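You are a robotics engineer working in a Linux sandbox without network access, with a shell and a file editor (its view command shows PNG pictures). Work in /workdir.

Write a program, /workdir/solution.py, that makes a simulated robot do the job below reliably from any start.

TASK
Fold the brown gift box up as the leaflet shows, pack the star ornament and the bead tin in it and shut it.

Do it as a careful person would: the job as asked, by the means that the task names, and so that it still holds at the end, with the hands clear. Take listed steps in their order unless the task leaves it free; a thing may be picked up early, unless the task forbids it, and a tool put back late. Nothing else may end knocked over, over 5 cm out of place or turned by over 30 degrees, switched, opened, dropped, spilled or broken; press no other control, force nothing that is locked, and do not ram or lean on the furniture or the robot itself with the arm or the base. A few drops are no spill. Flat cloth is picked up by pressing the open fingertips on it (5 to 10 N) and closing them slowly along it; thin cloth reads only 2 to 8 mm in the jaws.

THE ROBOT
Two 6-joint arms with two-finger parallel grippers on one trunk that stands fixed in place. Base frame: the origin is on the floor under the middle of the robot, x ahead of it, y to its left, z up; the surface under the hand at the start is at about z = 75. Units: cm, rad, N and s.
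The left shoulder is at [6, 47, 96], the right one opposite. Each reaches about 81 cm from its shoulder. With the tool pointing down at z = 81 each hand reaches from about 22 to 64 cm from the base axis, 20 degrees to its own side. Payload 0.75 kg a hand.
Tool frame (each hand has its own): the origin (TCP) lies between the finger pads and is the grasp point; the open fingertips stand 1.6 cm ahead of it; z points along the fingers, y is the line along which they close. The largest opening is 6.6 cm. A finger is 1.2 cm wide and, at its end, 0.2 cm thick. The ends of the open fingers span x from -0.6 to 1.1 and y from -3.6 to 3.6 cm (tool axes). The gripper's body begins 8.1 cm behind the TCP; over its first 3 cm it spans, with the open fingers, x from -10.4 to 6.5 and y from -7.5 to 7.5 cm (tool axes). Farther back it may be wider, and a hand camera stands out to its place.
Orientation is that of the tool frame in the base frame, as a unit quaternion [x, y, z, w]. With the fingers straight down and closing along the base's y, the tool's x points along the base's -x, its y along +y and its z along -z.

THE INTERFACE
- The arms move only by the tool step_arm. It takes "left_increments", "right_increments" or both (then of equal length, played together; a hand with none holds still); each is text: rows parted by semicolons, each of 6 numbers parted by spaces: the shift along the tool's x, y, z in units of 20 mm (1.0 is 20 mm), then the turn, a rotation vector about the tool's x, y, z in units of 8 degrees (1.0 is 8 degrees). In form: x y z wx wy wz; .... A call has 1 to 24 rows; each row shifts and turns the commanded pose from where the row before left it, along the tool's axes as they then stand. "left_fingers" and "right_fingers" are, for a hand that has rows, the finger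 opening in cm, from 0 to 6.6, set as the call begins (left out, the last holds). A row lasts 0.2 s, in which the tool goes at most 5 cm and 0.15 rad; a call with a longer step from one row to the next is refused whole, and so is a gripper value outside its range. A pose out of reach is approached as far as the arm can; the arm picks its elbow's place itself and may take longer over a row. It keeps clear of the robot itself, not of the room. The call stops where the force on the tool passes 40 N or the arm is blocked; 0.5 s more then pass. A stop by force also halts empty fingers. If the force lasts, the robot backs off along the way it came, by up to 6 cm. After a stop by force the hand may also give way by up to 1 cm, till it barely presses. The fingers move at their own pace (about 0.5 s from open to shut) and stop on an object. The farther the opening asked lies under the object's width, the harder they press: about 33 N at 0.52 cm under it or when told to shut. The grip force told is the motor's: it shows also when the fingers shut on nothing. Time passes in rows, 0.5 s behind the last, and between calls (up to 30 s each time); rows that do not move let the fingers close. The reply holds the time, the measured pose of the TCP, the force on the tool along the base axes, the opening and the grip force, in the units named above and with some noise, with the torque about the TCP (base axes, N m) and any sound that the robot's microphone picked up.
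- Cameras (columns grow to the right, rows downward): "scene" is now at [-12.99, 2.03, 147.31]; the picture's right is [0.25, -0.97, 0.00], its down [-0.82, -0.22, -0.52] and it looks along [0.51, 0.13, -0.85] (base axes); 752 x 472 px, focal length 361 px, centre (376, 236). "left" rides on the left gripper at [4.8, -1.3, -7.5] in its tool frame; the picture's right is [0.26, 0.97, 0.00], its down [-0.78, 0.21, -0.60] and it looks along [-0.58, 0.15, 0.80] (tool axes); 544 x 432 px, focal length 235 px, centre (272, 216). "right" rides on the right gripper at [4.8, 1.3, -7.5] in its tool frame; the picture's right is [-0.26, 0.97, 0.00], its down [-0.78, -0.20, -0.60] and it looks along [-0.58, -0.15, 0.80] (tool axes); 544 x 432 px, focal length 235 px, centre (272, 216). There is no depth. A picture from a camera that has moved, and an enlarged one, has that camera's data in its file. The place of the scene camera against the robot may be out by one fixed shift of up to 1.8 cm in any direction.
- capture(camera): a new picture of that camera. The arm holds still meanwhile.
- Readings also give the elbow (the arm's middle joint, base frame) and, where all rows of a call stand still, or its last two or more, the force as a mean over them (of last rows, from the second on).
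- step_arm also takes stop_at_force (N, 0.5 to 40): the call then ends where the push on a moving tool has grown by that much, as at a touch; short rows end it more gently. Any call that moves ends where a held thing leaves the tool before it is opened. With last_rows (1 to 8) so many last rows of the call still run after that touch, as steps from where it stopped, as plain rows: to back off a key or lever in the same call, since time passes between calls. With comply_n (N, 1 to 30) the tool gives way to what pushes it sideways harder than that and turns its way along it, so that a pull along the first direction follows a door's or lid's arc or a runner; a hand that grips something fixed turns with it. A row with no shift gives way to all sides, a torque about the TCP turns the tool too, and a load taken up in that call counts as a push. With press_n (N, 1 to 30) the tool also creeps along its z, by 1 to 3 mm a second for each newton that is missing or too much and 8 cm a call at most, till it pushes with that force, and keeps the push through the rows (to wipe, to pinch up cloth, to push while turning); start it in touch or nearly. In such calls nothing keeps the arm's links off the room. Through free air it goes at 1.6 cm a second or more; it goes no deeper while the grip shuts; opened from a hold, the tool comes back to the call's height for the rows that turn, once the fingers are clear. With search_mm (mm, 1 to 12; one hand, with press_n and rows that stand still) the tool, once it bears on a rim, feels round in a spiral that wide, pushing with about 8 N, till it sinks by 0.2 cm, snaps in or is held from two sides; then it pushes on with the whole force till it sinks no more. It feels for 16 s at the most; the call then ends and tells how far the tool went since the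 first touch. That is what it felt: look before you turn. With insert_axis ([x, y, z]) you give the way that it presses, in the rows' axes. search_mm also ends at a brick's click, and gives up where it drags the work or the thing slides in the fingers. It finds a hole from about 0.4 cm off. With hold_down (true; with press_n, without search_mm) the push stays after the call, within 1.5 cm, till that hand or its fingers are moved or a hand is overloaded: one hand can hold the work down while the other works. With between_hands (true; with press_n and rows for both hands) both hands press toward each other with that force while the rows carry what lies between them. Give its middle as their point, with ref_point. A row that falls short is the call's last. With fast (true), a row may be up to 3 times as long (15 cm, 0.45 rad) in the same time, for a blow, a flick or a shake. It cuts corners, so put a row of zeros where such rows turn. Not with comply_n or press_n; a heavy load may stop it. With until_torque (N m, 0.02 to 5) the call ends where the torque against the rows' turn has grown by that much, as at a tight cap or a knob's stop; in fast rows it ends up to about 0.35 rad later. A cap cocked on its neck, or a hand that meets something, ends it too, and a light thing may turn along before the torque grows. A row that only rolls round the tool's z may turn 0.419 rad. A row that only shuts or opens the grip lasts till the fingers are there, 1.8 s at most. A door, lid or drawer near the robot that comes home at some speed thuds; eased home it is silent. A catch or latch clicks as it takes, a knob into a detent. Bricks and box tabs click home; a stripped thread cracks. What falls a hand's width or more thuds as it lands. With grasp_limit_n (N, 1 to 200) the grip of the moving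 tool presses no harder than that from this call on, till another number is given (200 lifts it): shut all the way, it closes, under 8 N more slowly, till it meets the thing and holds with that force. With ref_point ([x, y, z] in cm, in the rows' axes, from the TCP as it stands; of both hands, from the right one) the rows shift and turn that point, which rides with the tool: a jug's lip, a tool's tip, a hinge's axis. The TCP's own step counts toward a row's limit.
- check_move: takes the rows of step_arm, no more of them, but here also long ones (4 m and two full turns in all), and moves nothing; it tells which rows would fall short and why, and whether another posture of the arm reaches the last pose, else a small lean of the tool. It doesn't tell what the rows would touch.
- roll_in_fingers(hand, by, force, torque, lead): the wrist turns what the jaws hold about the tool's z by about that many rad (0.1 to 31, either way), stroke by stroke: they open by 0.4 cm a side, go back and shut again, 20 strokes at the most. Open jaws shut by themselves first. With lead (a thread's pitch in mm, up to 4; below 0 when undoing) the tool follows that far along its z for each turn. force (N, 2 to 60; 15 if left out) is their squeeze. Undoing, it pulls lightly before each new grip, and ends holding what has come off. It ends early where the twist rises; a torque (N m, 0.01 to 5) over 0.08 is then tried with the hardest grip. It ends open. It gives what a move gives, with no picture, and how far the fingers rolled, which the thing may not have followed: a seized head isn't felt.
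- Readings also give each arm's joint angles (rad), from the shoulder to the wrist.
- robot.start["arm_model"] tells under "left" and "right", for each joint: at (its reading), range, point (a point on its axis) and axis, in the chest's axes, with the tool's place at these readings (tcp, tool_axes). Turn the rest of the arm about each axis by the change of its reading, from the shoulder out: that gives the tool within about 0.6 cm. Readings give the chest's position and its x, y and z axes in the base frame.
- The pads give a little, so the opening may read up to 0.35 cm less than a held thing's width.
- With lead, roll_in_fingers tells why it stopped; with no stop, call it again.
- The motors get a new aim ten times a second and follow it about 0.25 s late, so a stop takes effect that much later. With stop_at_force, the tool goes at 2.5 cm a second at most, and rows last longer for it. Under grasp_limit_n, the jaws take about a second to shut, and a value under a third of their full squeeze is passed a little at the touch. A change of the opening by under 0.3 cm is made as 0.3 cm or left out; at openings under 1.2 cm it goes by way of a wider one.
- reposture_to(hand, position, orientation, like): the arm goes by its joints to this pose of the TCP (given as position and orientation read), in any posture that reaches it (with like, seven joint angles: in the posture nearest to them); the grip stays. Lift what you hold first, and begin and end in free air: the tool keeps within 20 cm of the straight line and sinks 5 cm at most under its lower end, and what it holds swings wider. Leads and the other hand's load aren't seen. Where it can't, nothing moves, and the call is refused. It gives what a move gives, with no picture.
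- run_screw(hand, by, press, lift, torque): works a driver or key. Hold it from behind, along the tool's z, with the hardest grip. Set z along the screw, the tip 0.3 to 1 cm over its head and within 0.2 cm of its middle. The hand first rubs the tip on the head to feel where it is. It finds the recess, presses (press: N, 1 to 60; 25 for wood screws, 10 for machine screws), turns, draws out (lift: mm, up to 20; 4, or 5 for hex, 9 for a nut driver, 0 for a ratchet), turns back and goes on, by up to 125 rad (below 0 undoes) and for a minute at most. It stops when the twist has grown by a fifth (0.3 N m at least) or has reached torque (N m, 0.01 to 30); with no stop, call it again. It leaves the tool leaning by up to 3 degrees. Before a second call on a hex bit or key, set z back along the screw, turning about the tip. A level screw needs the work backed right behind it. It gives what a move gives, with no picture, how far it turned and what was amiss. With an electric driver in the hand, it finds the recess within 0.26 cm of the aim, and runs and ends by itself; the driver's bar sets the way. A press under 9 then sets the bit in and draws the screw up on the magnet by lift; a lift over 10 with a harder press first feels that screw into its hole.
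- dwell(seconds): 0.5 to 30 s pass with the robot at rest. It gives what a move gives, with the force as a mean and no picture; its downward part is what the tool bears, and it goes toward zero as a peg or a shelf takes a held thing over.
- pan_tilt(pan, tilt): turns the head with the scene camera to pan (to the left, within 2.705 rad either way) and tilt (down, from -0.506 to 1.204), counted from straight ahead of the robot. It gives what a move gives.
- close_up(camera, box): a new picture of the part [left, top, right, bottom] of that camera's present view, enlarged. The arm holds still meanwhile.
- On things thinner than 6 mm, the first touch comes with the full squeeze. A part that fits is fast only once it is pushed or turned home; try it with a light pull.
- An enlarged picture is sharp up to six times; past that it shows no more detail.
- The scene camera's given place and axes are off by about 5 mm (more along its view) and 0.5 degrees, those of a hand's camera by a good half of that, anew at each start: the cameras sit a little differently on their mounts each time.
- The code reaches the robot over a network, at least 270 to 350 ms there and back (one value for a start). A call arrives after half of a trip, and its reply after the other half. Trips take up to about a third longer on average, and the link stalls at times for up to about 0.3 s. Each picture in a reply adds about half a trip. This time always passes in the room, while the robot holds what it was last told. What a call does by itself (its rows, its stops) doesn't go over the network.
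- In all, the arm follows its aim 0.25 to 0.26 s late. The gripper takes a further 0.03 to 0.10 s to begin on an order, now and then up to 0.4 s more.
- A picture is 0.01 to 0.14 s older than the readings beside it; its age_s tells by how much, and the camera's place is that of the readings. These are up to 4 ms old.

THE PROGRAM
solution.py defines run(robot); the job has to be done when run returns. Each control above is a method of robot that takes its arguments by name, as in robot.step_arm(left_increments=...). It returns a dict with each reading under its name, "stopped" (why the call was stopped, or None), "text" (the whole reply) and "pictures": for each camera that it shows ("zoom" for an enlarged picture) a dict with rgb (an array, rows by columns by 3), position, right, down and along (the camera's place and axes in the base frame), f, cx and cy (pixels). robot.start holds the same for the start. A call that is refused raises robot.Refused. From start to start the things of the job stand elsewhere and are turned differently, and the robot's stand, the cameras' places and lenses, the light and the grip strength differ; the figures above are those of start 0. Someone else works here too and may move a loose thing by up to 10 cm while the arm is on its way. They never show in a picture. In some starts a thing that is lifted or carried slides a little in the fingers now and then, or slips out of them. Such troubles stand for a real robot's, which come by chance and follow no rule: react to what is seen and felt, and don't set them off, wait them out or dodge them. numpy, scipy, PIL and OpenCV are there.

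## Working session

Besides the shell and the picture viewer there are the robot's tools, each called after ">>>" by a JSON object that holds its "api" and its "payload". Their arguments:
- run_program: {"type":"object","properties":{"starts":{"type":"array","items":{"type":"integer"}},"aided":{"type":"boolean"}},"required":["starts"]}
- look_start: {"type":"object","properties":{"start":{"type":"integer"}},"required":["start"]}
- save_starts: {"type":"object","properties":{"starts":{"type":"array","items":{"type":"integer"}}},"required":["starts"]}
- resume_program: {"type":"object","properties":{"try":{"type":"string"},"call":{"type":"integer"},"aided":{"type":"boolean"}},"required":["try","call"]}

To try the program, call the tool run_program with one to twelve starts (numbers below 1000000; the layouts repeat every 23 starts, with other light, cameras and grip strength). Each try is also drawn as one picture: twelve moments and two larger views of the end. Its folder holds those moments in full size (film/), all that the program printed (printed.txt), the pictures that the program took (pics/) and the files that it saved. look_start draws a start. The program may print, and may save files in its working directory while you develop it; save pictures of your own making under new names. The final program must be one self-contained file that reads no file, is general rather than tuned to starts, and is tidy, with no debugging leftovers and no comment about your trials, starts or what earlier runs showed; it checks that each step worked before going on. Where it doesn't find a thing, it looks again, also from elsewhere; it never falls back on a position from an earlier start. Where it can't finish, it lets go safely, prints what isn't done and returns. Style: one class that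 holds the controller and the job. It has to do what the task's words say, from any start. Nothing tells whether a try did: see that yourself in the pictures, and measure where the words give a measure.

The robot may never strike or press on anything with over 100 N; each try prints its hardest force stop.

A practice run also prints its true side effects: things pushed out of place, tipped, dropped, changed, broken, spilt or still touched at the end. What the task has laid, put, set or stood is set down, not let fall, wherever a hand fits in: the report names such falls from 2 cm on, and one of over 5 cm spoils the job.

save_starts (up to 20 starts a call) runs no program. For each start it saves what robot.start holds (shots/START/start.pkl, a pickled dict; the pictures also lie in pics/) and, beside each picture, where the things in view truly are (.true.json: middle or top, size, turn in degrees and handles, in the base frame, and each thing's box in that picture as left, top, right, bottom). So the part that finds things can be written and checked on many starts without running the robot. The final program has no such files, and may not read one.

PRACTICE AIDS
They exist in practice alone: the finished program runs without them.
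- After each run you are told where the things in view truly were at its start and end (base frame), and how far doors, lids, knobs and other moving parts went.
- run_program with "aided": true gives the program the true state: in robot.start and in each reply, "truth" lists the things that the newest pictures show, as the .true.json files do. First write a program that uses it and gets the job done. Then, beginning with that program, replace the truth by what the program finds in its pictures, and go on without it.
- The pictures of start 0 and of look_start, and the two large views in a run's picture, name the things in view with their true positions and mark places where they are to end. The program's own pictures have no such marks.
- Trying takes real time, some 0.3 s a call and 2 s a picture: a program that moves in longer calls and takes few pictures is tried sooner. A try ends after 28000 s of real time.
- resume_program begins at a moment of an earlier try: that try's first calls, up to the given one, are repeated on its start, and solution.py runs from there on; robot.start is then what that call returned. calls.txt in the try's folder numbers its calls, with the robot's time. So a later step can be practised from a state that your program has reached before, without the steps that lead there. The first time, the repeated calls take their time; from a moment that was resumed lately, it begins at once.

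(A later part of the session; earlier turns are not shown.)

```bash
            arm.bias = bias + .3 * miss

    def grip(self, hand, jaws, rows=3, force=200):
        self.send({hand: [self.arms[hand].command] * rows}, {hand: jaws}, grasp_limit_n=force)

    def seize(self, hand, least=.1, most=.6, force=200):
        """Shut the jaws and make sure that what they hold is as thick as it should be."""
        self.arms[hand].gripping = True
        self.grip(hand, 0, 3 if force > 30 else 8, force)
        if not least < self.opening(hand) < most:
            raise RuntimeError(f'the {hand} jaws hold {self.opening(hand):.1f} cm')

    def withdraw(self, hand, distance=4.5):
        """Let go and back out along the fingers."""
        arm = self.arms[hand]
        if not arm.engaged:
            return
        tip = self.tip(hand)
        exits = [back_off(tip, distance * part) for part in (1, .75, .5)] + [above(tip, 2), tip]
        clear = next((pose for pose in exits if self.attainable(hand, self.tool_for(hand, pose))), None)
        jaws = max(2.5, self.opening(hand) + 1.6) if arm.gripping else None
        arm.engaged = arm.gripping = False
        if clear is None:
            self.grip(hand, jaws)
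        else:
            self.go(hand, *[tip] * (2 if jaws else 1), clear, jaws=jaws, free=True)

    def travel(self, hand, goal, jaws=None):
        """Take the tool to a pose by the shortest of some joint-space routes that keeps clear of everything."""
        self.withdraw(hand)
        if not self.attainable(hand, goal):
            raise RuntimeError(f'the {hand} arm cannot reach that far')
        arm, other = self.arms[hand], HANDS[1 - HANDS.index(hand)]

        def escapes(pose):
            home = unit(SHOULDER[hand][:2] - pose[:2, 3])
            poses = [shift(*home * back, up) @ pose for up, back in ((0, 0), (3, 0), (3, 4), (7, 2), (8, 9), (14, 6), (20, 14))]
            return [self.solve(hand, pose)[0] for pose in poses if self.attainable(hand, pose)]

        end = self.solve(hand, goal)[0]
        starts, ends = escapes(self.tool(hand, arm.aim)) or [arm.aim], escapes(goal)
        routes = np.array([(arm.aim, a, middle, b, end) for a in starts for b in ends
                           for middle in ((a + b) / 2, self.solve(hand, PARKED[hand])[0])])
        samples = np.concatenate([np.linspace(routes[:, k], routes[:, k + 1], count, axis=1)[:, 1:]
                                  for k, count in enumerate((4, 9, 9, 4))], 1)
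        centres, radii = arm_balls(hand, self.tool(hand, samples), max(self.opening(hand), jaws or 0))
        gap = clearance(centres, radii, self.obstacles + panel_blocks(self.shape(), self.box()))
        others, other_radii = arm_balls(other, self.tool(other, self.arms[other].aim), self.opening(other))
        between = cdist(centres.reshape(-1, 3), others).reshape(centres.shape[:-1] + (-1,)) - other_radii - radii[:, None]
        gap = np.minimum(gap, between.min((-1, -2)))
        length = np.linalg.norm(np.diff(routes, axis=1), axis=-1).sum(-1)
        route = routes[np.argmin(length + .1 * (np.maximum(0, 3 - gap) ** 2).sum(-1) + 5 * np.maximum(0, 1 - gap.min(-1)))]
        rows = [joints for a, b in zip(route, route[1:])
                for joints in np.linspace(a, b, int(np.ceil(np.linalg.norm((b - a) * (1.5, 1.5, 1.2, 1, 1, 1)) / .125 - .01)) + 1)[1:]]
        self.play({hand: [(joints, np.zeros(3)) for joints in rows or [end]]}, {hand: jaws}, free=True)
        if np.abs(self.joints(hand) - arm.aim).max() > .12:
            self.forget_command(hand)
            raise RuntimeError(f'the {hand} arm did not follow')

    def parked(self, hand):
        return np.linalg.norm((self.tool(hand, self.arms[hand].aim) - PARKED[hand])[:3, 3]) < 4

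    def park(self, hand):
        if not self.parked(hand):
            self.travel(hand, PARKED[hand])
E
cat > src/d_vision.py <<'E'

    # ------------------------------------------------------------------------ the eyes

    def camera_pose(self, view):
        error = self.state[ERRORS[view.camera]]
        askew = twist((0, 0, 0), error[3:6])
        if view.camera == 'scene':
            return shift(*error[:3]) @ view.pose @ askew
        mount = self.arms[view.camera].mount
        return self.tool(view.camera, view.joints) @ inverse(TIP_TO_TOOL) @ askew @ TIP_TO_TOOL @ mount

    def pixels(self, view, points):
        return project(view, inverse(self.camera_pose(view)), points)

    def snap(self, camera, around=None):
        """Take a picture; that of the scene camera is enlarged around the given points, else around the box."""
        if camera == 'scene':
            seen = self.pixels(self.head, apply(self.box(), rim_points(self.shape())) if around is None else around)
            low, high = seen.min(0) - 14, seen.max(0) + 14
            corners = np.r_[np.maximum(low, 0), np.minimum(high, self.head.size)]
            picture = self.call('close_up', camera=camera, box=[int(value) for value in corners])['pictures']['zoom']
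        else:
            picture = self.call('capture', camera=camera)['pictures'][camera]
        view = develop(camera, picture)
        if camera != 'scene':
            view.joints = self.joints(camera)
            if self.arms[camera].mount is None:
                self.arms[camera].mount = camera_mount(view)
        return view

    def evidence(self, view):
        """+1 for card on the mat, -1 for bare mat, 0 for what tells nothing."""
        if self.mat is None:
            return view.card - view.green
        camera, (width, height) = self.camera_pose(view), view.size
        rays = np.c_[(grid(range(0, height, 4), range(0, width, 4))[:, ::-1] + 1.5 - view.centre) / view.focus,
                     np.ones(-(-width // 4) * -(-height // 4))] @ camera[:3, :3].T
        ground = camera[:3, 3] + rays * ((camera[2, 3] - MAT_HEIGHT) / np.maximum(-rays[:, 2], 1e-3))[:, None]
        free = ((ground[:, :2] > self.mat[0] + 1) & (ground[:, :2] < self.mat[1] - 1)).all(1)
        free &= clearance(ground[:, None], 1., self.clutter) > 0
        free = cv2.resize(free.reshape(-1, -(-width // 4)).astype(np.float32), (width, height))
        return view.card * free - view.green

    def search(self, view, image, points, weights, place, height, spans, steps):
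        """The place (x, y, yaw) near a guess where weighted points collect the most from an image, and that sum."""
        camera = inverse(self.camera_pose(view))
        scale = view.focus / max(5., np.linalg.norm(apply(camera, [(*place[:2], height)])))
        for step in steps:
            soft = np.pad(cv2.GaussianBlur(image, (0, 0), max(.5, .4 * step[0] * scale)), 1)
            offsets = grid(*(np.arange(-round(span / size), round(span / size) + 1) * size
                             for span, size in zip(spans, (step[0], *step))))
            scores = []
            for part in np.array_split(offsets, len(offsets) // 2000 + 1):
                seen = project(view, camera @ lying(place + part, height), points)
                column, row = np.moveaxis(np.clip(np.rint(seen), -1, view.size).astype(int) + 1, -1, 0)
                scores.append(soft[row, column] @ weights)
            scores = np.concatenate(scores)
            best = np.argmax(scores - .002 * np.linalg.norm(offsets / (1, 1, 5), axis=1) / step[0] ** .5)
            place, spans = place + offsets[best], (step[0], step[0], min(spans[2], step[1]))
        return place, scores[best]

    def sight_box(self, view, spans):
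        """Find the box roughly by its outline, and pull the estimate toward it."""
        points = rim_points(self.shape(), .35)[~PIECES.crease]
        steps = [step for step in ((1.6, 6), (.6, 2), (.25, .8)) if step[0] < spans[0] / 2]
        place, score = self.search(view, self.evidence(view), points, np.full(len(points), 1 / len(points)),
                                   self.state[PLACE].copy(), MAT_HEIGHT, spans, steps)
        camera, chosen = self.camera_pose(view), np.flatnonzero(~PIECES.crease)[::6]
        seen, prior = apply(lying(place, MAT_HEIGHT), points[::6]), (self.state.copy(), inverse(self.spread))
        rays = apply(inverse(camera), seen)
        inside = (np.abs(project(view, np.eye(4), rays) / view.size - .5) < .5).all(1)
        if view.camera == 'scene':
            self.state[PLACE] = place
            return score
        for _ in range(3):
            camera, rows = self.camera_pose(view), []
            model = apply(self.box(), points[::6])[inside]
            sight = unit(rays[inside] @ camera[:3, :3].T)
            for axis in (0, 1):
                across = unit(np.cross(sight, camera[:3, axis]))
                rows.append((self.sensitivity(view, model, across, PIECES.panel[chosen][inside] * 0),
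                             ((camera[:3, 3] - model) * across).sum(1), np.full(len(model), 4.)))
            self.update(rows, *prior)
        return score

    def sensitivity(self, view, points, across, panels):
        """How far points of the box seem to move along `across` for each number of the estimate."""
        def about(pivots, axes):
            return np.einsum('ni,nki->nk', across, np.cross(axes, points[:, None] - pivots))

        frames, camera = self.box() @ panel_frames(self.shape()), self.camera_pose(view)
        rates = np.zeros((len(points), len(self.state)))
        rates[:, PLACE] = np.c_[across[:, :2], np.radians(about(frames[0, :3, 3], [(0, 0, 1)]))]
        rates[:, ANGLES] = np.radians(about(frames[1:, :3, 3], frames[1:, :3, 0])) * CARRIES[panels, 1:]
        if view.camera == 'scene':
            rates[:, ERRORS['scene']] = -np.c_[across, about(camera[:3, 3], camera[:3, :3].T)]
        else:
            error = self.state[ERRORS[view.camera]]
            tips = self.tool(view.camera, view.joints) @ inverse(TIP_TO_TOOL)
            pivots, axes = joint_axes(view.camera, view.joints + error[6:])
            rates[:, ERRORS[view.camera]] = -np.c_[across, about(tips[:3, 3], tips[:3, :3].T), about(pivots + error[:3], axes)]
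        return rates

    def update(self, rows, prior, information):
        """One Gauss-Newton step on rows of (sensitivity, offset, weight); gives the new information matrix."""
        rates, offsets, weights = (np.concatenate(part) for part in zip(*rows))
        total = information + rates.T @ (rates * weights[:, None])
        self.state += np.linalg.solve(total, rates.T @ (weights * offsets) + information @ (prior - self.state))
        return total

    def edges(self, view, shape, panels, reach):
        """Look for the visible outline pieces of some panels within about `reach` of where they should be."""
        camera, frames = self.camera_pose(view), self.box() @ panel_frames(shape)
        eye, chosen = camera[:3, 3], np.flatnonzero(panels[PIECES.panel])
        frame = frames[PIECES.panel[chosen]]
        along, outward, points = (np.einsum('nij,nj->ni', frame[:, :3, :3], part[chosen])
                                  for part in (PIECES.along, PIECES.outward, PIECES.centre))
        points = points + frame[:, :3, 3]
        across = unit(np.cross(along, points - eye))
        across *= np.sign((across * outward).sum(1))[:, None]
        slant = (frame[:, :3, 2] * across).sum(1)
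        points = points + frame[:, :3, 2] * np.sign(slant)[:, None] * CARD / 2
        cut_face = CARD * np.abs(slant) * (((eye - points) * outward).sum(1) > 0)
        depth = first_hit(frames, eye, points + .06 * across, PIECES.panel[chosen])
        distance, bare = (points - eye) @ camera[:3, 2], np.isinf(depth)
        inside = (np.abs(project(view, inverse(camera), points) / view.size - .5) < .485).all(1)
        keep = inside & (distance > 3) & (depth > -.25) & (bare | ~PIECES.crease[chosen])
        chosen, points, along, across, cut_face, distance, bare = (
            part[keep] for part in (chosen, points, along, across, cut_face, distance, bare))
        step = np.maximum(.06, distance / view.focus)[:, None]
        count = int(np.clip(2.2 * reach / .06, 3, 18)) + 7
        offsets = np.arange(-count, count + 1) * step
        lines = points[:, None] + along[:, None] * (PIECES.size[chosen, None] * np.linspace(-.4, .4, 6))[..., None]
        seen = project(view, inverse(camera), lines[:, None] + (offsets[..., None] * across[:, None])[:, :, None])
        score = edge_scores(view, seen, bare, np.rint(cut_face[:, None] / step).astype(int))
        peak = (score[:, 1:-1] >= score[:, :-2]) & (score[:, 1:-1] > score[:, 2:])
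        gated = score[:, 1:-1] * peak * np.exp(-.5 * (offsets[:, 1:-1] / np.maximum(reach, 1.2 * step)) ** 2)
        rows, best = np.arange(len(score)), gated.argmax(1) + 1
        before, at, after = (score[rows, best + k] for k in (-1, 0, 1))
        offset = offsets[rows, best] + step[:, 0] * np.clip(.5 * (before - after) / np.minimum(before - 2 * at + after, -1e-6), -.5, .5)
        return Record(panel=PIECES.panel[chosen], size=PIECES.size[chosen], points=points, across=across, offset=offset,
                      strength=np.minimum(gated.max(1, initial=0), 1), pixel=distance / view.focus,
                      open=sample(view.open, seen[:, count]).mean(1) > .9)

    def fit(self, views, panels, reaches):
        """Refine the whole estimate on the edges of some panels; gives the new information matrix."""
        prior, information = self.state.copy(), inverse(self.spread)
        for reach in reaches:
            rows = []
            for view in views:
                found = self.edges(view, self.shape(), panels, reach)
                weight = found.size * (found.strength > .2) * found.strength / (.15 ** 2 + (1.5 * found.pixel) ** 2)
                weight /= 1 + (found.offset / (reach / 2.5 + found.pixel / 2)) ** 2
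                rows.append((self.sensitivity(view, found.points, found.across, found.panel), found.offset, weight))
            total = self.update(rows, prior, information)
        return total

    def coverage(self, view, shape, evidence):
        """The evidence for card inside the box's outline, in square cm."""
        corners = apply(self.box() @ panel_frames(shape), np.pad(OUTLINES, ((0, 0), (0, 0), (0, 1))))
        camera = inverse(self.camera_pose(view))
        mask = np.zeros(evidence.shape, np.uint8)
        for outline in apply(camera, corners):
            outline = clip_near(outline)
            if len(outline):
                cv2.fillPoly(mask, [np.rint(8 * project(view, np.eye(4), outline)).astype(np.int32)], 1, shift=3)
        distance = np.linalg.norm(apply(camera, self.box()[None, :3, 3]))
        return cv2.sumElems(evidence * mask)[0] * (distance / view.focus) ** 2

    def scan(self, views, name):
        """Try a crease at all its angles and keep the one that the pictures bear out best."""
        panels, expected = CARRIES[:, NAMES.index(name)], self.angle(name)
        evidence = [self.evidence(view) for view in views]

        def support(angle):
            shape, total = {**self.shape(), name: angle}, -min(abs(angle - expected), 20) / 10
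            for view, image in zip(views, evidence):
                found = self.edges(view, shape, panels, .12)
                total += (found.size * found.open * (found.strength - .3)).sum() + .5 * self.coverage(view, shape, image)
            return total

        self.state[ANGLES][NAMES.index(name) - 1] = max(np.arange(-12, 126, 2.), key=support)

    def refit(self, views, spans=(13, 13, 24)):
        """Bring the estimate up to date from pictures taken while the box lay still."""
        self.doubt(PLACE, (1, 1, 3))
        self.doubt(ANGLES, [12. if name in self.unsure else 1.5 for name in NAMES[1:]])
        for view in views:
            if view.camera == 'scene':
                self.sight_box(view, spans)
            else:
                self.doubt(ERRORS[view.camera], ARM_DRIFT)
        unsure = [name for name in NAMES if name in self.unsure]
        if unsure:
            self.fit(views, ~CARRIES[:, [NAMES.index(name) for name in unsure]].any(1), (.5, .3, .2))
            for name in unsure:
                self.scan(views, name)
        self.spread = inverse(self.fit(views, np.ones(len(NAMES), bool), (.5, .35, .25, .18, .14, .14)))
        self.unsure.clear()

    def survey(self, view):
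        """Find the mat and what else lies on it; whatever is beyond its sides counts as occupied."""
        xs, ys = np.arange(18, 90, .5), np.arange(-75, 55, .5)
        seen = self.pixels(view, grid(xs, ys, [MAT_HEIGHT])).reshape(len(xs), len(ys), 2)
        green = cv2.morphologyEx((sample(view.green, seen) > .5).astype(np.uint8), cv2.MORPH_CLOSE, np.ones((3, 3)))
        _, labels, stats, _ = cv2.connectedComponentsWithStats(green)
        rows, columns = np.nonzero(green.astype(bool) & (stats[labels, cv2.CC_STAT_AREA] > 200))
        if not len(rows):
            raise RuntimeError('the mat is not in view')
        self.mat = np.percentile(np.c_[xs[rows], ys[columns]], (.3, 99.7), axis=0)
        (near, right), (far, left) = self.mat
        self.clutter = []
        if self.places is not None:
            ground = grid(xs, ys, [MAT_HEIGHT])
            rays = unit(ground - self.camera_pose(view)[:3, 3])
            box = clearance((ground[:, None] - rays[:, None] * np.arange(0, 26, 1.5)[:, None]), 1.1,
                            panel_blocks(self.shape(), self.box())) < 0
            other = ((ground[:, :2] > self.mat[0] + .7) & (ground[:, :2] < (min(far, 62), left - .7))).all(1) & ~box
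            other = other.reshape(green.shape) & ~green.astype(bool)
            other = cv2.morphologyEx(other.astype(np.uint8), cv2.MORPH_OPEN, np.ones((5, 5)))
            for contour in cv2.findContours(other, cv2.RETR_EXTERNAL, cv2.CHAIN_APPROX_SIMPLE)[0]:
                centre, size, yaw = cv2.minAreaRect(np.c_[xs[contour[:, 0, 1]], ys[contour[:, 0, 0]]].astype(np.float32))
                half = np.array(size) / 2 + .3
                self.clutter.append(block((*-half, -1), (*half, 2.4), shift(*centre, MAT_HEIGHT) @ rz(yaw)))
        self.obstacles = self.clutter + [
            block((-99, -199, 0), (19, 199, 84.5)), block((72, -199, 0), (199, 199, 140)),
            block((30, -199, 0), (199, right - 2, 85)), block((0, left + 1, 0), (199, 199, 81))]

    def find_thing(self, name, view, guess, spans):
        """Where the star or the tin is seen, with the height that it stands at, or None."""
        thing = THINGS[name]
        turns = 36 if name == 'star ornament' else 0
        place, height = np.array(guess, float), MAT_HEIGHT + BOARD_HEIGHT
        for steps in ([(.7, 12), (.2, 4)], [(.2, 3), (.07, 1)]):
            place, score = self.search(view, getattr(view, thing.colour), *thing.marks, place, height, (*spans, turns), steps)
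            height, spans, turns = self.floor(place), (.8, .8), min(turns, 6)
        return Record(place=place, height=height, score=score) if score > .45 else None

    def floor(self, place):
        """The height of what lies under a place: the base of the box, the board or the mat."""
        point = np.array([(*place[:2], MAT_HEIGHT)])
        if np.abs(apply(inverse(self.box()), point)[0, :2]).max() < 7.6:
            return MAT_HEIGHT + CARD
        boards = [part for part in self.clutter if part[2][:2].max() > 6.5]
        return MAT_HEIGHT + BOARD_HEIGHT * (clearance(point, 0, boards) < 0)
E
cat > src/b2_pictures.py <<'E'


# ---------------------------------------------------------------------------- pictures

# The outlines of the open fingers' ends in the right hand's picture, and the middles of their tips in the tool frame.
FINGER_OUTLINES = np.array([[(150, 211), (191, 185), (200, 203), (192, 245)], [(385, 149), (342, 146), (342, 168), (362, 206)]], float)
FINGER_TIPS = np.array([(.38, -3.33, 1.6), (.38, 3.33, 1.6)])


def ramp(values, zero, one):
    return np.clip((values - zero) / (one - zero), 0, 1)


def develop(camera, picture):
    """A picture's geometry, and maps of its brightness and of the colours that matter."""
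    rgb = cv2.GaussianBlur(picture['rgb'].astype(np.float32), (0, 0), .7) + 4
    red, green, blue = np.moveaxis(np.log(rgb), -1, 0)
    warm, yellow = red - green, red - blue
    grey = ramp(np.abs(warm), .24, .16) * ramp(np.abs(yellow), .3, .2)
    robot = cv2.morphologyEx(((grey > .5) | (rgb.max(-1) < 36)).astype(np.uint8), cv2.MORPH_OPEN, np.ones((5, 5)))
    pose = shift(*picture['position'])
    pose[:3, :3] = np.column_stack([picture[axis] for axis in ('right', 'down', 'along')])
    return Record(camera=camera, pose=pose, focus=picture['f'], centre=np.array([picture['cx'], picture['cy']]) - .5,
                  size=rgb.shape[1::-1], light=rgb.mean(-1), warmth=rgb[..., 0] - rgb[..., 1],
                  card=ramp(yellow, .18, .28) * ramp(warm, -.08, .02) * ramp(warm, .55, .42),
                  green=ramp(warm, -.14, -.26) * ramp(green - blue, -.05, .05),
                  silver=grey * ramp(rgb.mean(-1), 70, 105), red=ramp(warm, .4, .6) * ramp(green - blue, .45, .3),
                  open=1 - cv2.dilate(robot, np.ones((7, 7))).astype(np.float32))


def project(view, to_camera, points):
    local = apply(to_camera, points)
    return view.centre + view.focus * local[..., :2] / np.maximum(local[..., 2:], .01)


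def sample(image, seen):
    if not seen.size:
        return np.zeros(seen.shape[:-1], np.float32)
    flat = np.clip(seen, -9, 9999).astype(np.float32).reshape(len(seen), -1, 2)
    return cv2.remap(image, flat, None, cv2.INTER_LINEAR).reshape(seen.shape[:-1])


def clip_near(outline, near=1.):
    """The part of a polygon that lies in front of the camera."""
    kept = []
    for a, b in zip(outline, np.roll(outline, -1, 0)):
        if a[2] > near:
            kept.append(a)
        if (a[2] > near) != (b[2] > near):
            kept.append(a + (b - a) * (near - a[2]) / (b[2] - a[2]))
    return np.array(kept)


def first_hit(frames, eye, points, own):
    """How far behind each point its line of sight first meets another panel than its own."""
    to_panel = inverse(frames)
    start, end = apply(to_panel, [eye]), apply(to_panel, points)
    part = (np.sign(start[..., 2]) * CARD / 2 - start[..., 2]) / (end[..., 2] - start[..., 2] + 1e-9)
    x, y = np.moveaxis((start + (end - start) * part[..., None])[..., None, :2], -1, 0)
    a, b = OUTLINES[:, None], np.roll(OUTLINES, -1, 1)[:, None]
    crossed = ((a[..., 1] > y) != (b[..., 1] > y)) & (
        x < a[..., 0] + (b[..., 0] - a[..., 0]) * (y - a[..., 1]) / (b[..., 1] - a[..., 1] + 1e-9))
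    hit = (crossed.sum(-1) % 2 == 1) & (part > 0) & (np.arange(len(frames))[:, None] != own)
    return np.where(hit, (part - 1) * np.linalg.norm(points - eye, axis=1), np.inf).min(0)


def edge_scores(view, seen, bare, cut_face):
    """How much each line of pixels looks like the outer edge of a piece of card.

    Against the mat the colour tells. Against other card only the shading does, at both rims of the cut face.
    """
    light, warmth, card, unmasked = (sample(image, seen).mean(-1) for image in (view.light, view.warmth, view.card, view.open))
    level = np.roll(light, 1, 1) + np.roll(light, -1, 1) + 20
    colour = np.maximum(0, (np.roll(warmth, 1, 1) - np.roll(warmth, -1, 1)) / level / .14)
    shade = np.abs(np.roll(light, 1, 1) - np.roll(light, -1, 1)) / level
    shade = shade / (shade + .035) * (1 - np.minimum(colour, 1)) * np.roll(card, 2, 1)
    inner_rim = np.take_along_axis(shade, np.maximum(np.arange(shade.shape[1]) - cut_face, 0), 1)
    score = np.where(bare[:, None], np.maximum(colour, .3 * (shade + inner_rim)), .6 * (shade + inner_rim)) * (unmasked > .9)
    score[:, :3] = score[:, -1:] = 0
    return score


def camera_mount(view):
    """The pose of a hand's camera in the tool frame, from where it shows the open fingers."""
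    mirror = 1 if view.camera == 'right' else -1
    along = unit(np.array([-.5765, -.153 * mirror, .8027]))
    down = unit(np.cross(along, (-.2565 * mirror, .9665, 0)))
    mount = shift(4.82, 1.29 * mirror, -7.45)
    mount[:3, :3] = np.column_stack([np.cross(down, along), down, along])
    brightness, rows, sides = np.ascontiguousarray(np.log(view.light[:, ::mirror] + 6)), [], []
    for outline, tip in zip(FINGER_OUTLINES, FINGER_TIPS * (1, mirror, 1)):
        rim = np.linspace(outline[:-1], outline[1:], 14)[2:-2]
        normal = unit(np.diff(outline, axis=0))[:, ::-1] * (1, -1)
        normal *= np.sign(((rim[0] - outline.mean(0)) * normal).sum(1))[:, None]
        offset = np.zeros(2)
        for span, step in ((22, 1), (1, .2)):
            offsets = offset + grid(*[np.arange(-span, span + .01, step)] * 2)[:, None, None]
            contrast = sample(brightness, offsets + rim + 1.5 * normal) - sample(brightness, offsets + rim - 1.5 * normal)
            offset = offsets[np.clip(contrast, 0, 1.2).mean((1, 2)).argmax(), 0, 0]
        column, row = outline[1:3].mean(0) + offset
        seen = (np.array([column if mirror > 0 else view.size[0] - 1 - column, row]) - view.centre) / view.focus
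        ray = unit(mount[:3, :3] @ np.r_[seen, 1])
        rows.append(np.eye(3) - np.outer(ray, ray))
        sides.append(rows[-1] @ tip)
    mount[:3, 3] += np.clip(np.linalg.solve(sum(rows), sum(sides)) - mount[:3, 3], -.7, .7)
    return mount
E
cat > tools/build.py <<'E'
import glob
order=['a_geometry','b2_pictures','b_stages','c_control','d_vision','e_planner','f_job']
import os
open('/workdir/final.py','w').write(''.join(open(f'/workdir/src/{n}.py').read() for n in order if os.path.exists(f'/workdir/src/{n}.py')))
E
python tools/build.py && python - <<'E'
import time,pickle; from final import *
import lib2
t=time.time(); S=job_stages(); print(time.time()-t)
for k,s in S.items(): print(k,[(x.tools.shape[:2],int((x.costs<3).sum())) for x in s.tasks])
np.set_printoptions(precision=2,suppress=True)
D=[]
for s in range(23):
    d=pickle.load(open(f'shots/{s}/start.pkl','rb'))
    o=lib2.Dev.__new__(lib2.Dev); o.mount={}
    for h in HANDS:
        o.calib(h,d['pictures'][h]); m=camera_mount(develop(h,d['pictures'][h])); D.append(np.r_[m[:3,3]-o.mount[h]['position'],m[:3,3]-(4.82,1.29 if h=='right' else -1.29,-7.45)])
D=np.array(D); print(np.median(D,0),D.std(0),np.abs(D).max(0)); print(D[np.abs(D[:,:3]).max(1)>.12])
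E
```

```text
0.4915919303894043
('pinch', 'right side') [((90, 4), 90)]
('bend', 'right side') [((90, 5), 90)]
('pinch', 'left side') [((90, 4), 90)]
('bend', 'left side') [((90, 5), 90)]
('ear', 'right back ear') [((12, 9), 12), ((1536, 2), 1146)]
('ear', 'left back ear') [((12, 9), 12), ((1536, 2), 1142)]
('pinch', 'inner') [((54, 4), 54)]
('ear', 'right front ear') [((12, 9), 12), ((2048, 2), 1558)]
('ear', 'left front ear') [((12, 9), 12), ((2048, 2), 1537)]
('curl',) [((66, 4), 66)]
('raise',) [((66, 4), 66), ((1536, 2), 908)]
('push',) [((54, 4), 54), ((1536, 2), 894)]
('roll',) [((90, 6), 90), ((10, 2), 10), ((1024, 2), 1024)]
('ear again', 'right back ear') [((12, 9), 12), ((54, 3), 54)]
('ear again', 'left back ear') [((12, 9), 12), ((54, 3), 54)]
('back',) [((54, 10), 54), ((54, 3), 54)]
('wing', 'right wing') [((12, 9), 12), ((54, 3), 54)]
('wing', 'left wing') [((12, 9), 12), ((54, 3), 54)]
('flap',) [((110, 7), 110), ((54, 3), 54)]
('seat', 'star ornament') [((216, 2), 102)]
('seat', 'bead tin') [((216, 2), 94)]
('shut',) [((18, 5), 18), ((10, 2), 10), ((14, 5), 14)]
[-0.06 -0.    0.01 -0.08 -0.01 -0.03] [0.03 0.01 0.02 0.22 0.18 0.21] [0.15 0.02 0.06 0.59 0.47 0.56]
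[[-0.15 -0.    0.02 -0.59 -0.11  0.35]]
```

```bash
cd /workdir && ls && wc -l src/* && cat src/a_geometry.py && cat tools/build.py
```

```text
__pycache__
arm.py
box.py
dev.py
final.py
job.py
job2.py
job3.py
job4.py
job5.py
job6.py
job7.py
kin.py
lib.py
lib2.py
m.png
m2.png
old
pics
prim.py
runs
shots
solution.py
src
start0
tools
vk.py
  267 src/a_geometry.py
  106 src/b2_pictures.py
  279 src/b_stages.py
  252 src/c_control.py
  245 src/d_vision.py
 1149 total
"""Fold the gift box, pack the star ornament and the bead tin in it, and shut it.

Lengths are in cm, forces in N, joint angles in rad, all other angles in degrees.
Poses are 4x4 matrices. The box frame lies on the mat under the middle of the base,
its y toward the front wall. A tip frame lies between the ends of the fingers and has
the tool's axes, give or take a half turn. All paths are tip frames in the box frame.
"""
from types import SimpleNamespace as Record

import cv2
import numpy as np
from scipy.spatial.distance import cdist
from scipy.spatial.transform import Rotation

# ---------------------------------------------------------------------------- poses


def shift(x=0., y=0., z=0.):
    offset = np.stack(np.broadcast_arrays(x, y, z), -1)
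    pose = np.tile(np.eye(4), offset.shape[:-1] + (1, 1))
    pose[..., :3, 3] = offset
    return pose


def sin(degrees):
    return np.sin(np.radians(degrees))


def cos(degrees):
    return np.cos(np.radians(degrees))


def turn(axis, degrees):
    i, j = (axis + 1) % 3, (axis + 2) % 3
    pose = np.tile(np.eye(4), np.shape(degrees) + (1, 1))
    pose[..., i, i] = pose[..., j, j] = cos(degrees)
    pose[..., j, i], pose[..., i, j] = sin(degrees), -sin(degrees)
    return pose


def rx(degrees):
    return turn(0, degrees)


def ry(degrees):
    return turn(1, degrees)


def rz(degrees):
    return turn(2, degrees)


def twist(offset, rotation_vector):
    pose = shift(*offset)
    pose[:3, :3] = Rotation.from_rotvec(rotation_vector).as_matrix()
    return pose


def rotation_between(a, b):
    return Rotation.from_matrix(a[:3, :3].T @ b[:3, :3]).as_rotvec()


def blend(a, b, part):
    pose = a @ twist((0, 0, 0), part * rotation_between(a, b))
    pose[:3, 3] += part * (b[:3, 3] - a[:3, 3])
    return pose


def inverse(pose):
    return np.linalg.inv(pose)


def apply(pose, points):
    return np.asarray(points, float) @ np.swapaxes(pose[..., :3, :3], -1, -2) + pose[..., None, :3, 3]


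def unit(vectors):
    return vectors / (np.linalg.norm(vectors, axis=-1, keepdims=True) + 1e-9)


def grid(*axes):
    return np.stack([axis.ravel() for axis in np.meshgrid(*axes, indexing='ij')], -1).astype(float)


def lying(places, height):
    """The poses of things that lie at (x, y, yaw)."""
    return shift(places[..., 0], places[..., 1], height) @ rz(places[..., 2])


def block(low, high, pose=np.eye(4)):
    return inverse(pose), np.array(low, float), np.array(high, float)


def clearance(centres, radii, blocks):
    """The least gap between a set of balls (the last axis but one) and any of the blocks."""
    gap = np.full(centres.shape[:-1], 99.)
    for frame, low, high in blocks:
        local = centres @ frame[:3, :3].T + frame[:3, 3]
        beyond = np.maximum(low - local, local - high)
        outside = np.maximum(beyond, 0)
        gap = np.minimum(gap, np.sqrt((outside * outside).sum(-1)) + np.minimum(beyond.max(-1), 0))
    return (gap - radii).min(-1)


def shortfall(value, wanted):
    """A cost that rises as a margin sinks below what is wanted, and jumps where it is gone."""
    return 3 * np.clip(1 - value / wanted, 0, 1) ** 2 + np.where(value < 0, 20 - 10 * value / wanted, 0)


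# ---------------------------------------------------------------------------- the robot

HANDS = ('left', 'right')
SHOULDER = {'left': np.array([6., 47., 96.]), 'right': np.array([6., -47., 96.])}
UPPER_ARM, FOREARM, HAND_LENGTH, CRANK = 30.585, 30., 19.98, .1958
JOINT_RANGE = np.array([(-3.05, 3.05), (-1.81, 1.22), (.2, 3.1), (-3.05, 3.05), (.24, 2.199), (-3.05, 3.05)])
JOINT_STIFFNESS = np.array([95, 230, 180, 55, 80, 20]) * 100.  # N cm per rad
WIDE = 6.6
DOWN = ry(180)
TIP_TO_TOOL = shift(-.38, 0, -1.6)
TIP_HALF_WIDTH = .53
PARKED = {'left': shift(26, 42, 104) @ DOWN, 'right': shift(26, -42, 104) @ DOWN}
# Balls (x, y, z, radius) in the tool frame that enclose the gripper's body and a shut finger.
BODY = np.array([(0, y, -9.6, 2) for y in (-6, -3, 0, 3, 6)]
                + [(4.8, 0, -7.7, 2), (-4, 0, -10.5, 2.6), (-8, 0, -10.5, 2.6),
                   (0, 0, -13, 3), (0, 0, -16.5, 3.3), (0, 0, -20, 3.5)])
FINGER = np.array([(.3, .7, -6, 1.6), (.3, .5, -3.5, 1.1), (.35, .3, -1.2, .8), (.38, .1, 1, .6)])
FOREARM_RADIUS = 3.8


def forward(hand, joints):
    """The frames of the six joints, then that of the tool."""
    q = np.moveaxis(np.degrees(joints), -1, 0)
    crank = np.degrees(CRANK)
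    links = (shift(*SHOULDER[hand]) @ rz(q[0]), ry(q[1] + crank), shift(z=UPPER_ARM) @ ry(q[2] - crank),
             shift(z=FOREARM) @ rz(q[3]), ry(q[4]), rz(q[5]), shift(z=HAND_LENGTH))
    frames = [links[0]]
    for link in links[1:]:
        frames.append(frames[-1] @ link)
    return frames


def joint_axes(hand, joints):
    frames = forward(hand, joints)
    axes = [frame[:3, axis] for frame, axis in zip(frames, (2, 1, 1, 2, 1, 2))]
    return np.array([frame[:3, 3] for frame in frames[:6]]), np.array(axes)


def backward(hand, tool):
    """The joint angles for a tool pose, and by how much the arm could still stretch."""
    wrist = tool[..., :3, 3] - HAND_LENGTH * tool[..., :3, 2] - SHOULDER[hand]
    span = np.linalg.norm(wrist, axis=-1)
    slack = UPPER_ARM + FOREARM - span
    span = np.clip(span, 1, UPPER_ARM + FOREARM - 1e-6)
    slope = np.arctan2(np.hypot(wrist[..., 0], wrist[..., 1]), wrist[..., 2])
    upper = slope - np.arccos((UPPER_ARM ** 2 + span ** 2 - FOREARM ** 2) / (2 * UPPER_ARM * span))
    fore = slope + np.arccos((FOREARM ** 2 + span ** 2 - UPPER_ARM ** 2) / (2 * FOREARM * span))
    waist = np.arctan2(wrist[..., 1], wrist[..., 0])
    rest = ry(-np.degrees(fore)) @ rz(-np.degrees(waist)) @ tool
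    return np.stack([waist, upper - CRANK, fore - upper + CRANK, np.arctan2(rest[..., 1, 2], rest[..., 0, 2]),
                     np.arccos(np.clip(rest[..., 2, 2], -1, 1)),
                     np.arctan2(rest[..., 2, 1], -rest[..., 2, 0])], -1), slack


def joint_margin(joints):
    """How far the joints are from their stops and the wrist from being straight; the elbow counts as slack."""
    return np.delete(np.minimum(joints - JOINT_RANGE[:, 0], JOINT_RANGE[:, 1] - joints), 2, -1).min(-1)


def hand_balls(opening):
    finger = FINGER + (0, opening / 2, 0, 0)
    return np.vstack([BODY, np.stack([finger, finger * (1, -1, 1, 1)], 1).reshape(-1, 4)])


def arm_balls(hand, tool, opening):
    """The centres and radii of balls that enclose a hand and its forearm."""
    balls = hand_balls(opening)
    elbow, wrist = (frame[..., None, :3, 3] for frame in forward(hand, backward(hand, tool)[0])[2:4])
    forearm = wrist + (elbow - wrist) * np.linspace(.2, 1, 5)[:, None]
    return np.concatenate([forearm, apply(tool, balls[:, :3])], -2), np.r_[[FOREARM_RADIUS] * 5, balls[:, 3]]


# ---------------------------------------------------------------------------- the box

MAT_HEIGHT, CARD = 75., .3
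SIDES = {'right': -1, 'left': 1}


def box_panels():
    """Each panel has its hinge on its own x axis and runs out along y; `end` is the way of x toward its free end."""
    panels = {}

    def add(name, parent, heading, distance, outline, end=0):
        outline = np.array(outline, float)
        outline = outline * (end, 1) if end else np.vstack([outline, outline[::-1] * (-1, 1)])
        panels[name] = Record(parent=parent, hinge=rz(heading) @ shift(y=distance), end=end,
                              outline=outline[::end or 1], length=outline[:, 1].max(),
                              chain=(panels[parent].chain if parent else ()) + (name,))

    add('base', None, 0, 0, [(7.65, -8.15), (7.65, 8.15)])
    add('front', 'base', 0, 8.15, [(7.65, 0), (7.8, .45), (7.8, 5.11)])
    add('top', 'front', 0, 5.11, [(7.35, 0), (7.35, .68)])
    add('inner', 'top', 0, .68, [(7.35, 0), (7.1, 4.88), (5.85, 4.88), (5.7, 5.18), (2.55, 5.18), (2.4, 4.88)])
    add('back', 'base', 180, 8.15, [(7.65, 0), (7.65, 5.11)])
    add('lid', 'back', 0, 5.11, [(7.25, 0), (7.25, 15.24)])
    add('flap', 'lid', 0, 15.24, [(6.8, 0), (5.6, 4.17)])
    for side, sign in SIDES.items():
        add(f'{side} side', 'base', -90 * sign, 7.65, [(7.83, 0), (7.83, 5.12)])
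        add(f'{side} front ear', f'{side} side', 90 * sign, 7.82,
            [(.28, 0), (4.9, 0), (4.9, 4.08), (3.85, 6.01), (.28, 6.01)], sign)
        add(f'{side} back ear', f'{side} side', -90 * sign, 7.82,
            [(.28, 0), (4.9, 0), (4.9, 3.78), (3.9, 5.7), (.28, 5.7)], -sign)
        add(f'{side} wing', 'lid', 90 * sign, 7.18,
            [(.54, 0), (14.54, 0), (12.81, 4.44), (5.19, 4.44), (3.24, 3.37), (1.69, 2.17), (.7, 1.02)], sign)
    return panels


PANELS = box_panels()
NAMES = list(PANELS)
# OUTLINES holds the corners of all panels; CARRIES[i, j] tells whether crease j moves panel i.
OUTLINES = np.array([np.pad(p.outline, ((0, 12 - len(p.outline)), (0, 0)), 'edge') for p in PANELS.values()])
CARRIES = np.array([[name in panel.chain for name in NAMES] for panel in PANELS.values()])


def panel_frame(name, shape):
    """The frame of a panel in the box frame; `shape` holds the angles of the creases."""
    frame = shift(z=CARD / 2)
    for link in PANELS[name].chain[1:]:
        frame = frame @ PANELS[link].hinge @ rx(shape.get(link, 0.))
    return frame


def panel_frames(shape):
    frames = {'base': shift(z=CARD / 2)}
    for name in NAMES[1:]:
        frames[name] = frames[PANELS[name].parent] @ PANELS[name].hinge @ rx(shape.get(name, 0.))
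    return np.array(list(frames.values()))


def panel_blocks(shape, pose=np.eye(4), but=()):
    return [block((*panel.outline.min(0), -CARD / 2), (*panel.outline.max(0), CARD / 2), pose @ frame)
            for (name, panel), frame in zip(PANELS.items(), panel_frames(shape)) if name not in but]


def outline_pieces(length=1.5):
    """The outlines of all panels, cut into short straight pieces."""
    pieces = []
    for index, (name, panel) in enumerate(PANELS.items()):
        hinges = [inverse(child.hinge) for child in PANELS.values() if child.parent == name]
        hinges += [np.eye(4)] if panel.parent else []
        for start, end in zip(panel.outline, np.roll(panel.outline, -1, 0)):
            size = np.linalg.norm(end - start)
            count = round(size / length) or int(size > .6)
            for k in range(count):
                centre = np.r_[start + (end - start) * (k + .5) / count, 0]
                crease = any(abs(apply(hinge, [centre])[0, 1]) < .1 for hinge in hinges)
                pieces.append((index, centre, np.r_[end - start, 0] / size, size / count, crease))
    panel, centre, along, size, crease = map(np.array, zip(*pieces))
    return Record(panel=panel, centre=centre, along=along, outward=np.cross(along, (0, 0, 1)), size=size, crease=crease)


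PIECES = outline_pieces()


def rim_points(shape, inset=0.):
    """Points along the outlines of the panels, in the box frame."""
    points = PIECES.centre - inset * PIECES.outward
    return apply(panel_frames(shape)[PIECES.panel], points[:, None])[:, 0]
import glob
order=['a_geometry','b2_pictures','b_stages','c_control','d_vision','e_planner','f_job']
import os
open('/workdir/final.py','w').write(''.join(open(f'/workdir/src/{n}.py').read() for n in order if os.path.exists(f'/workdir/src/{n}.py')))
```

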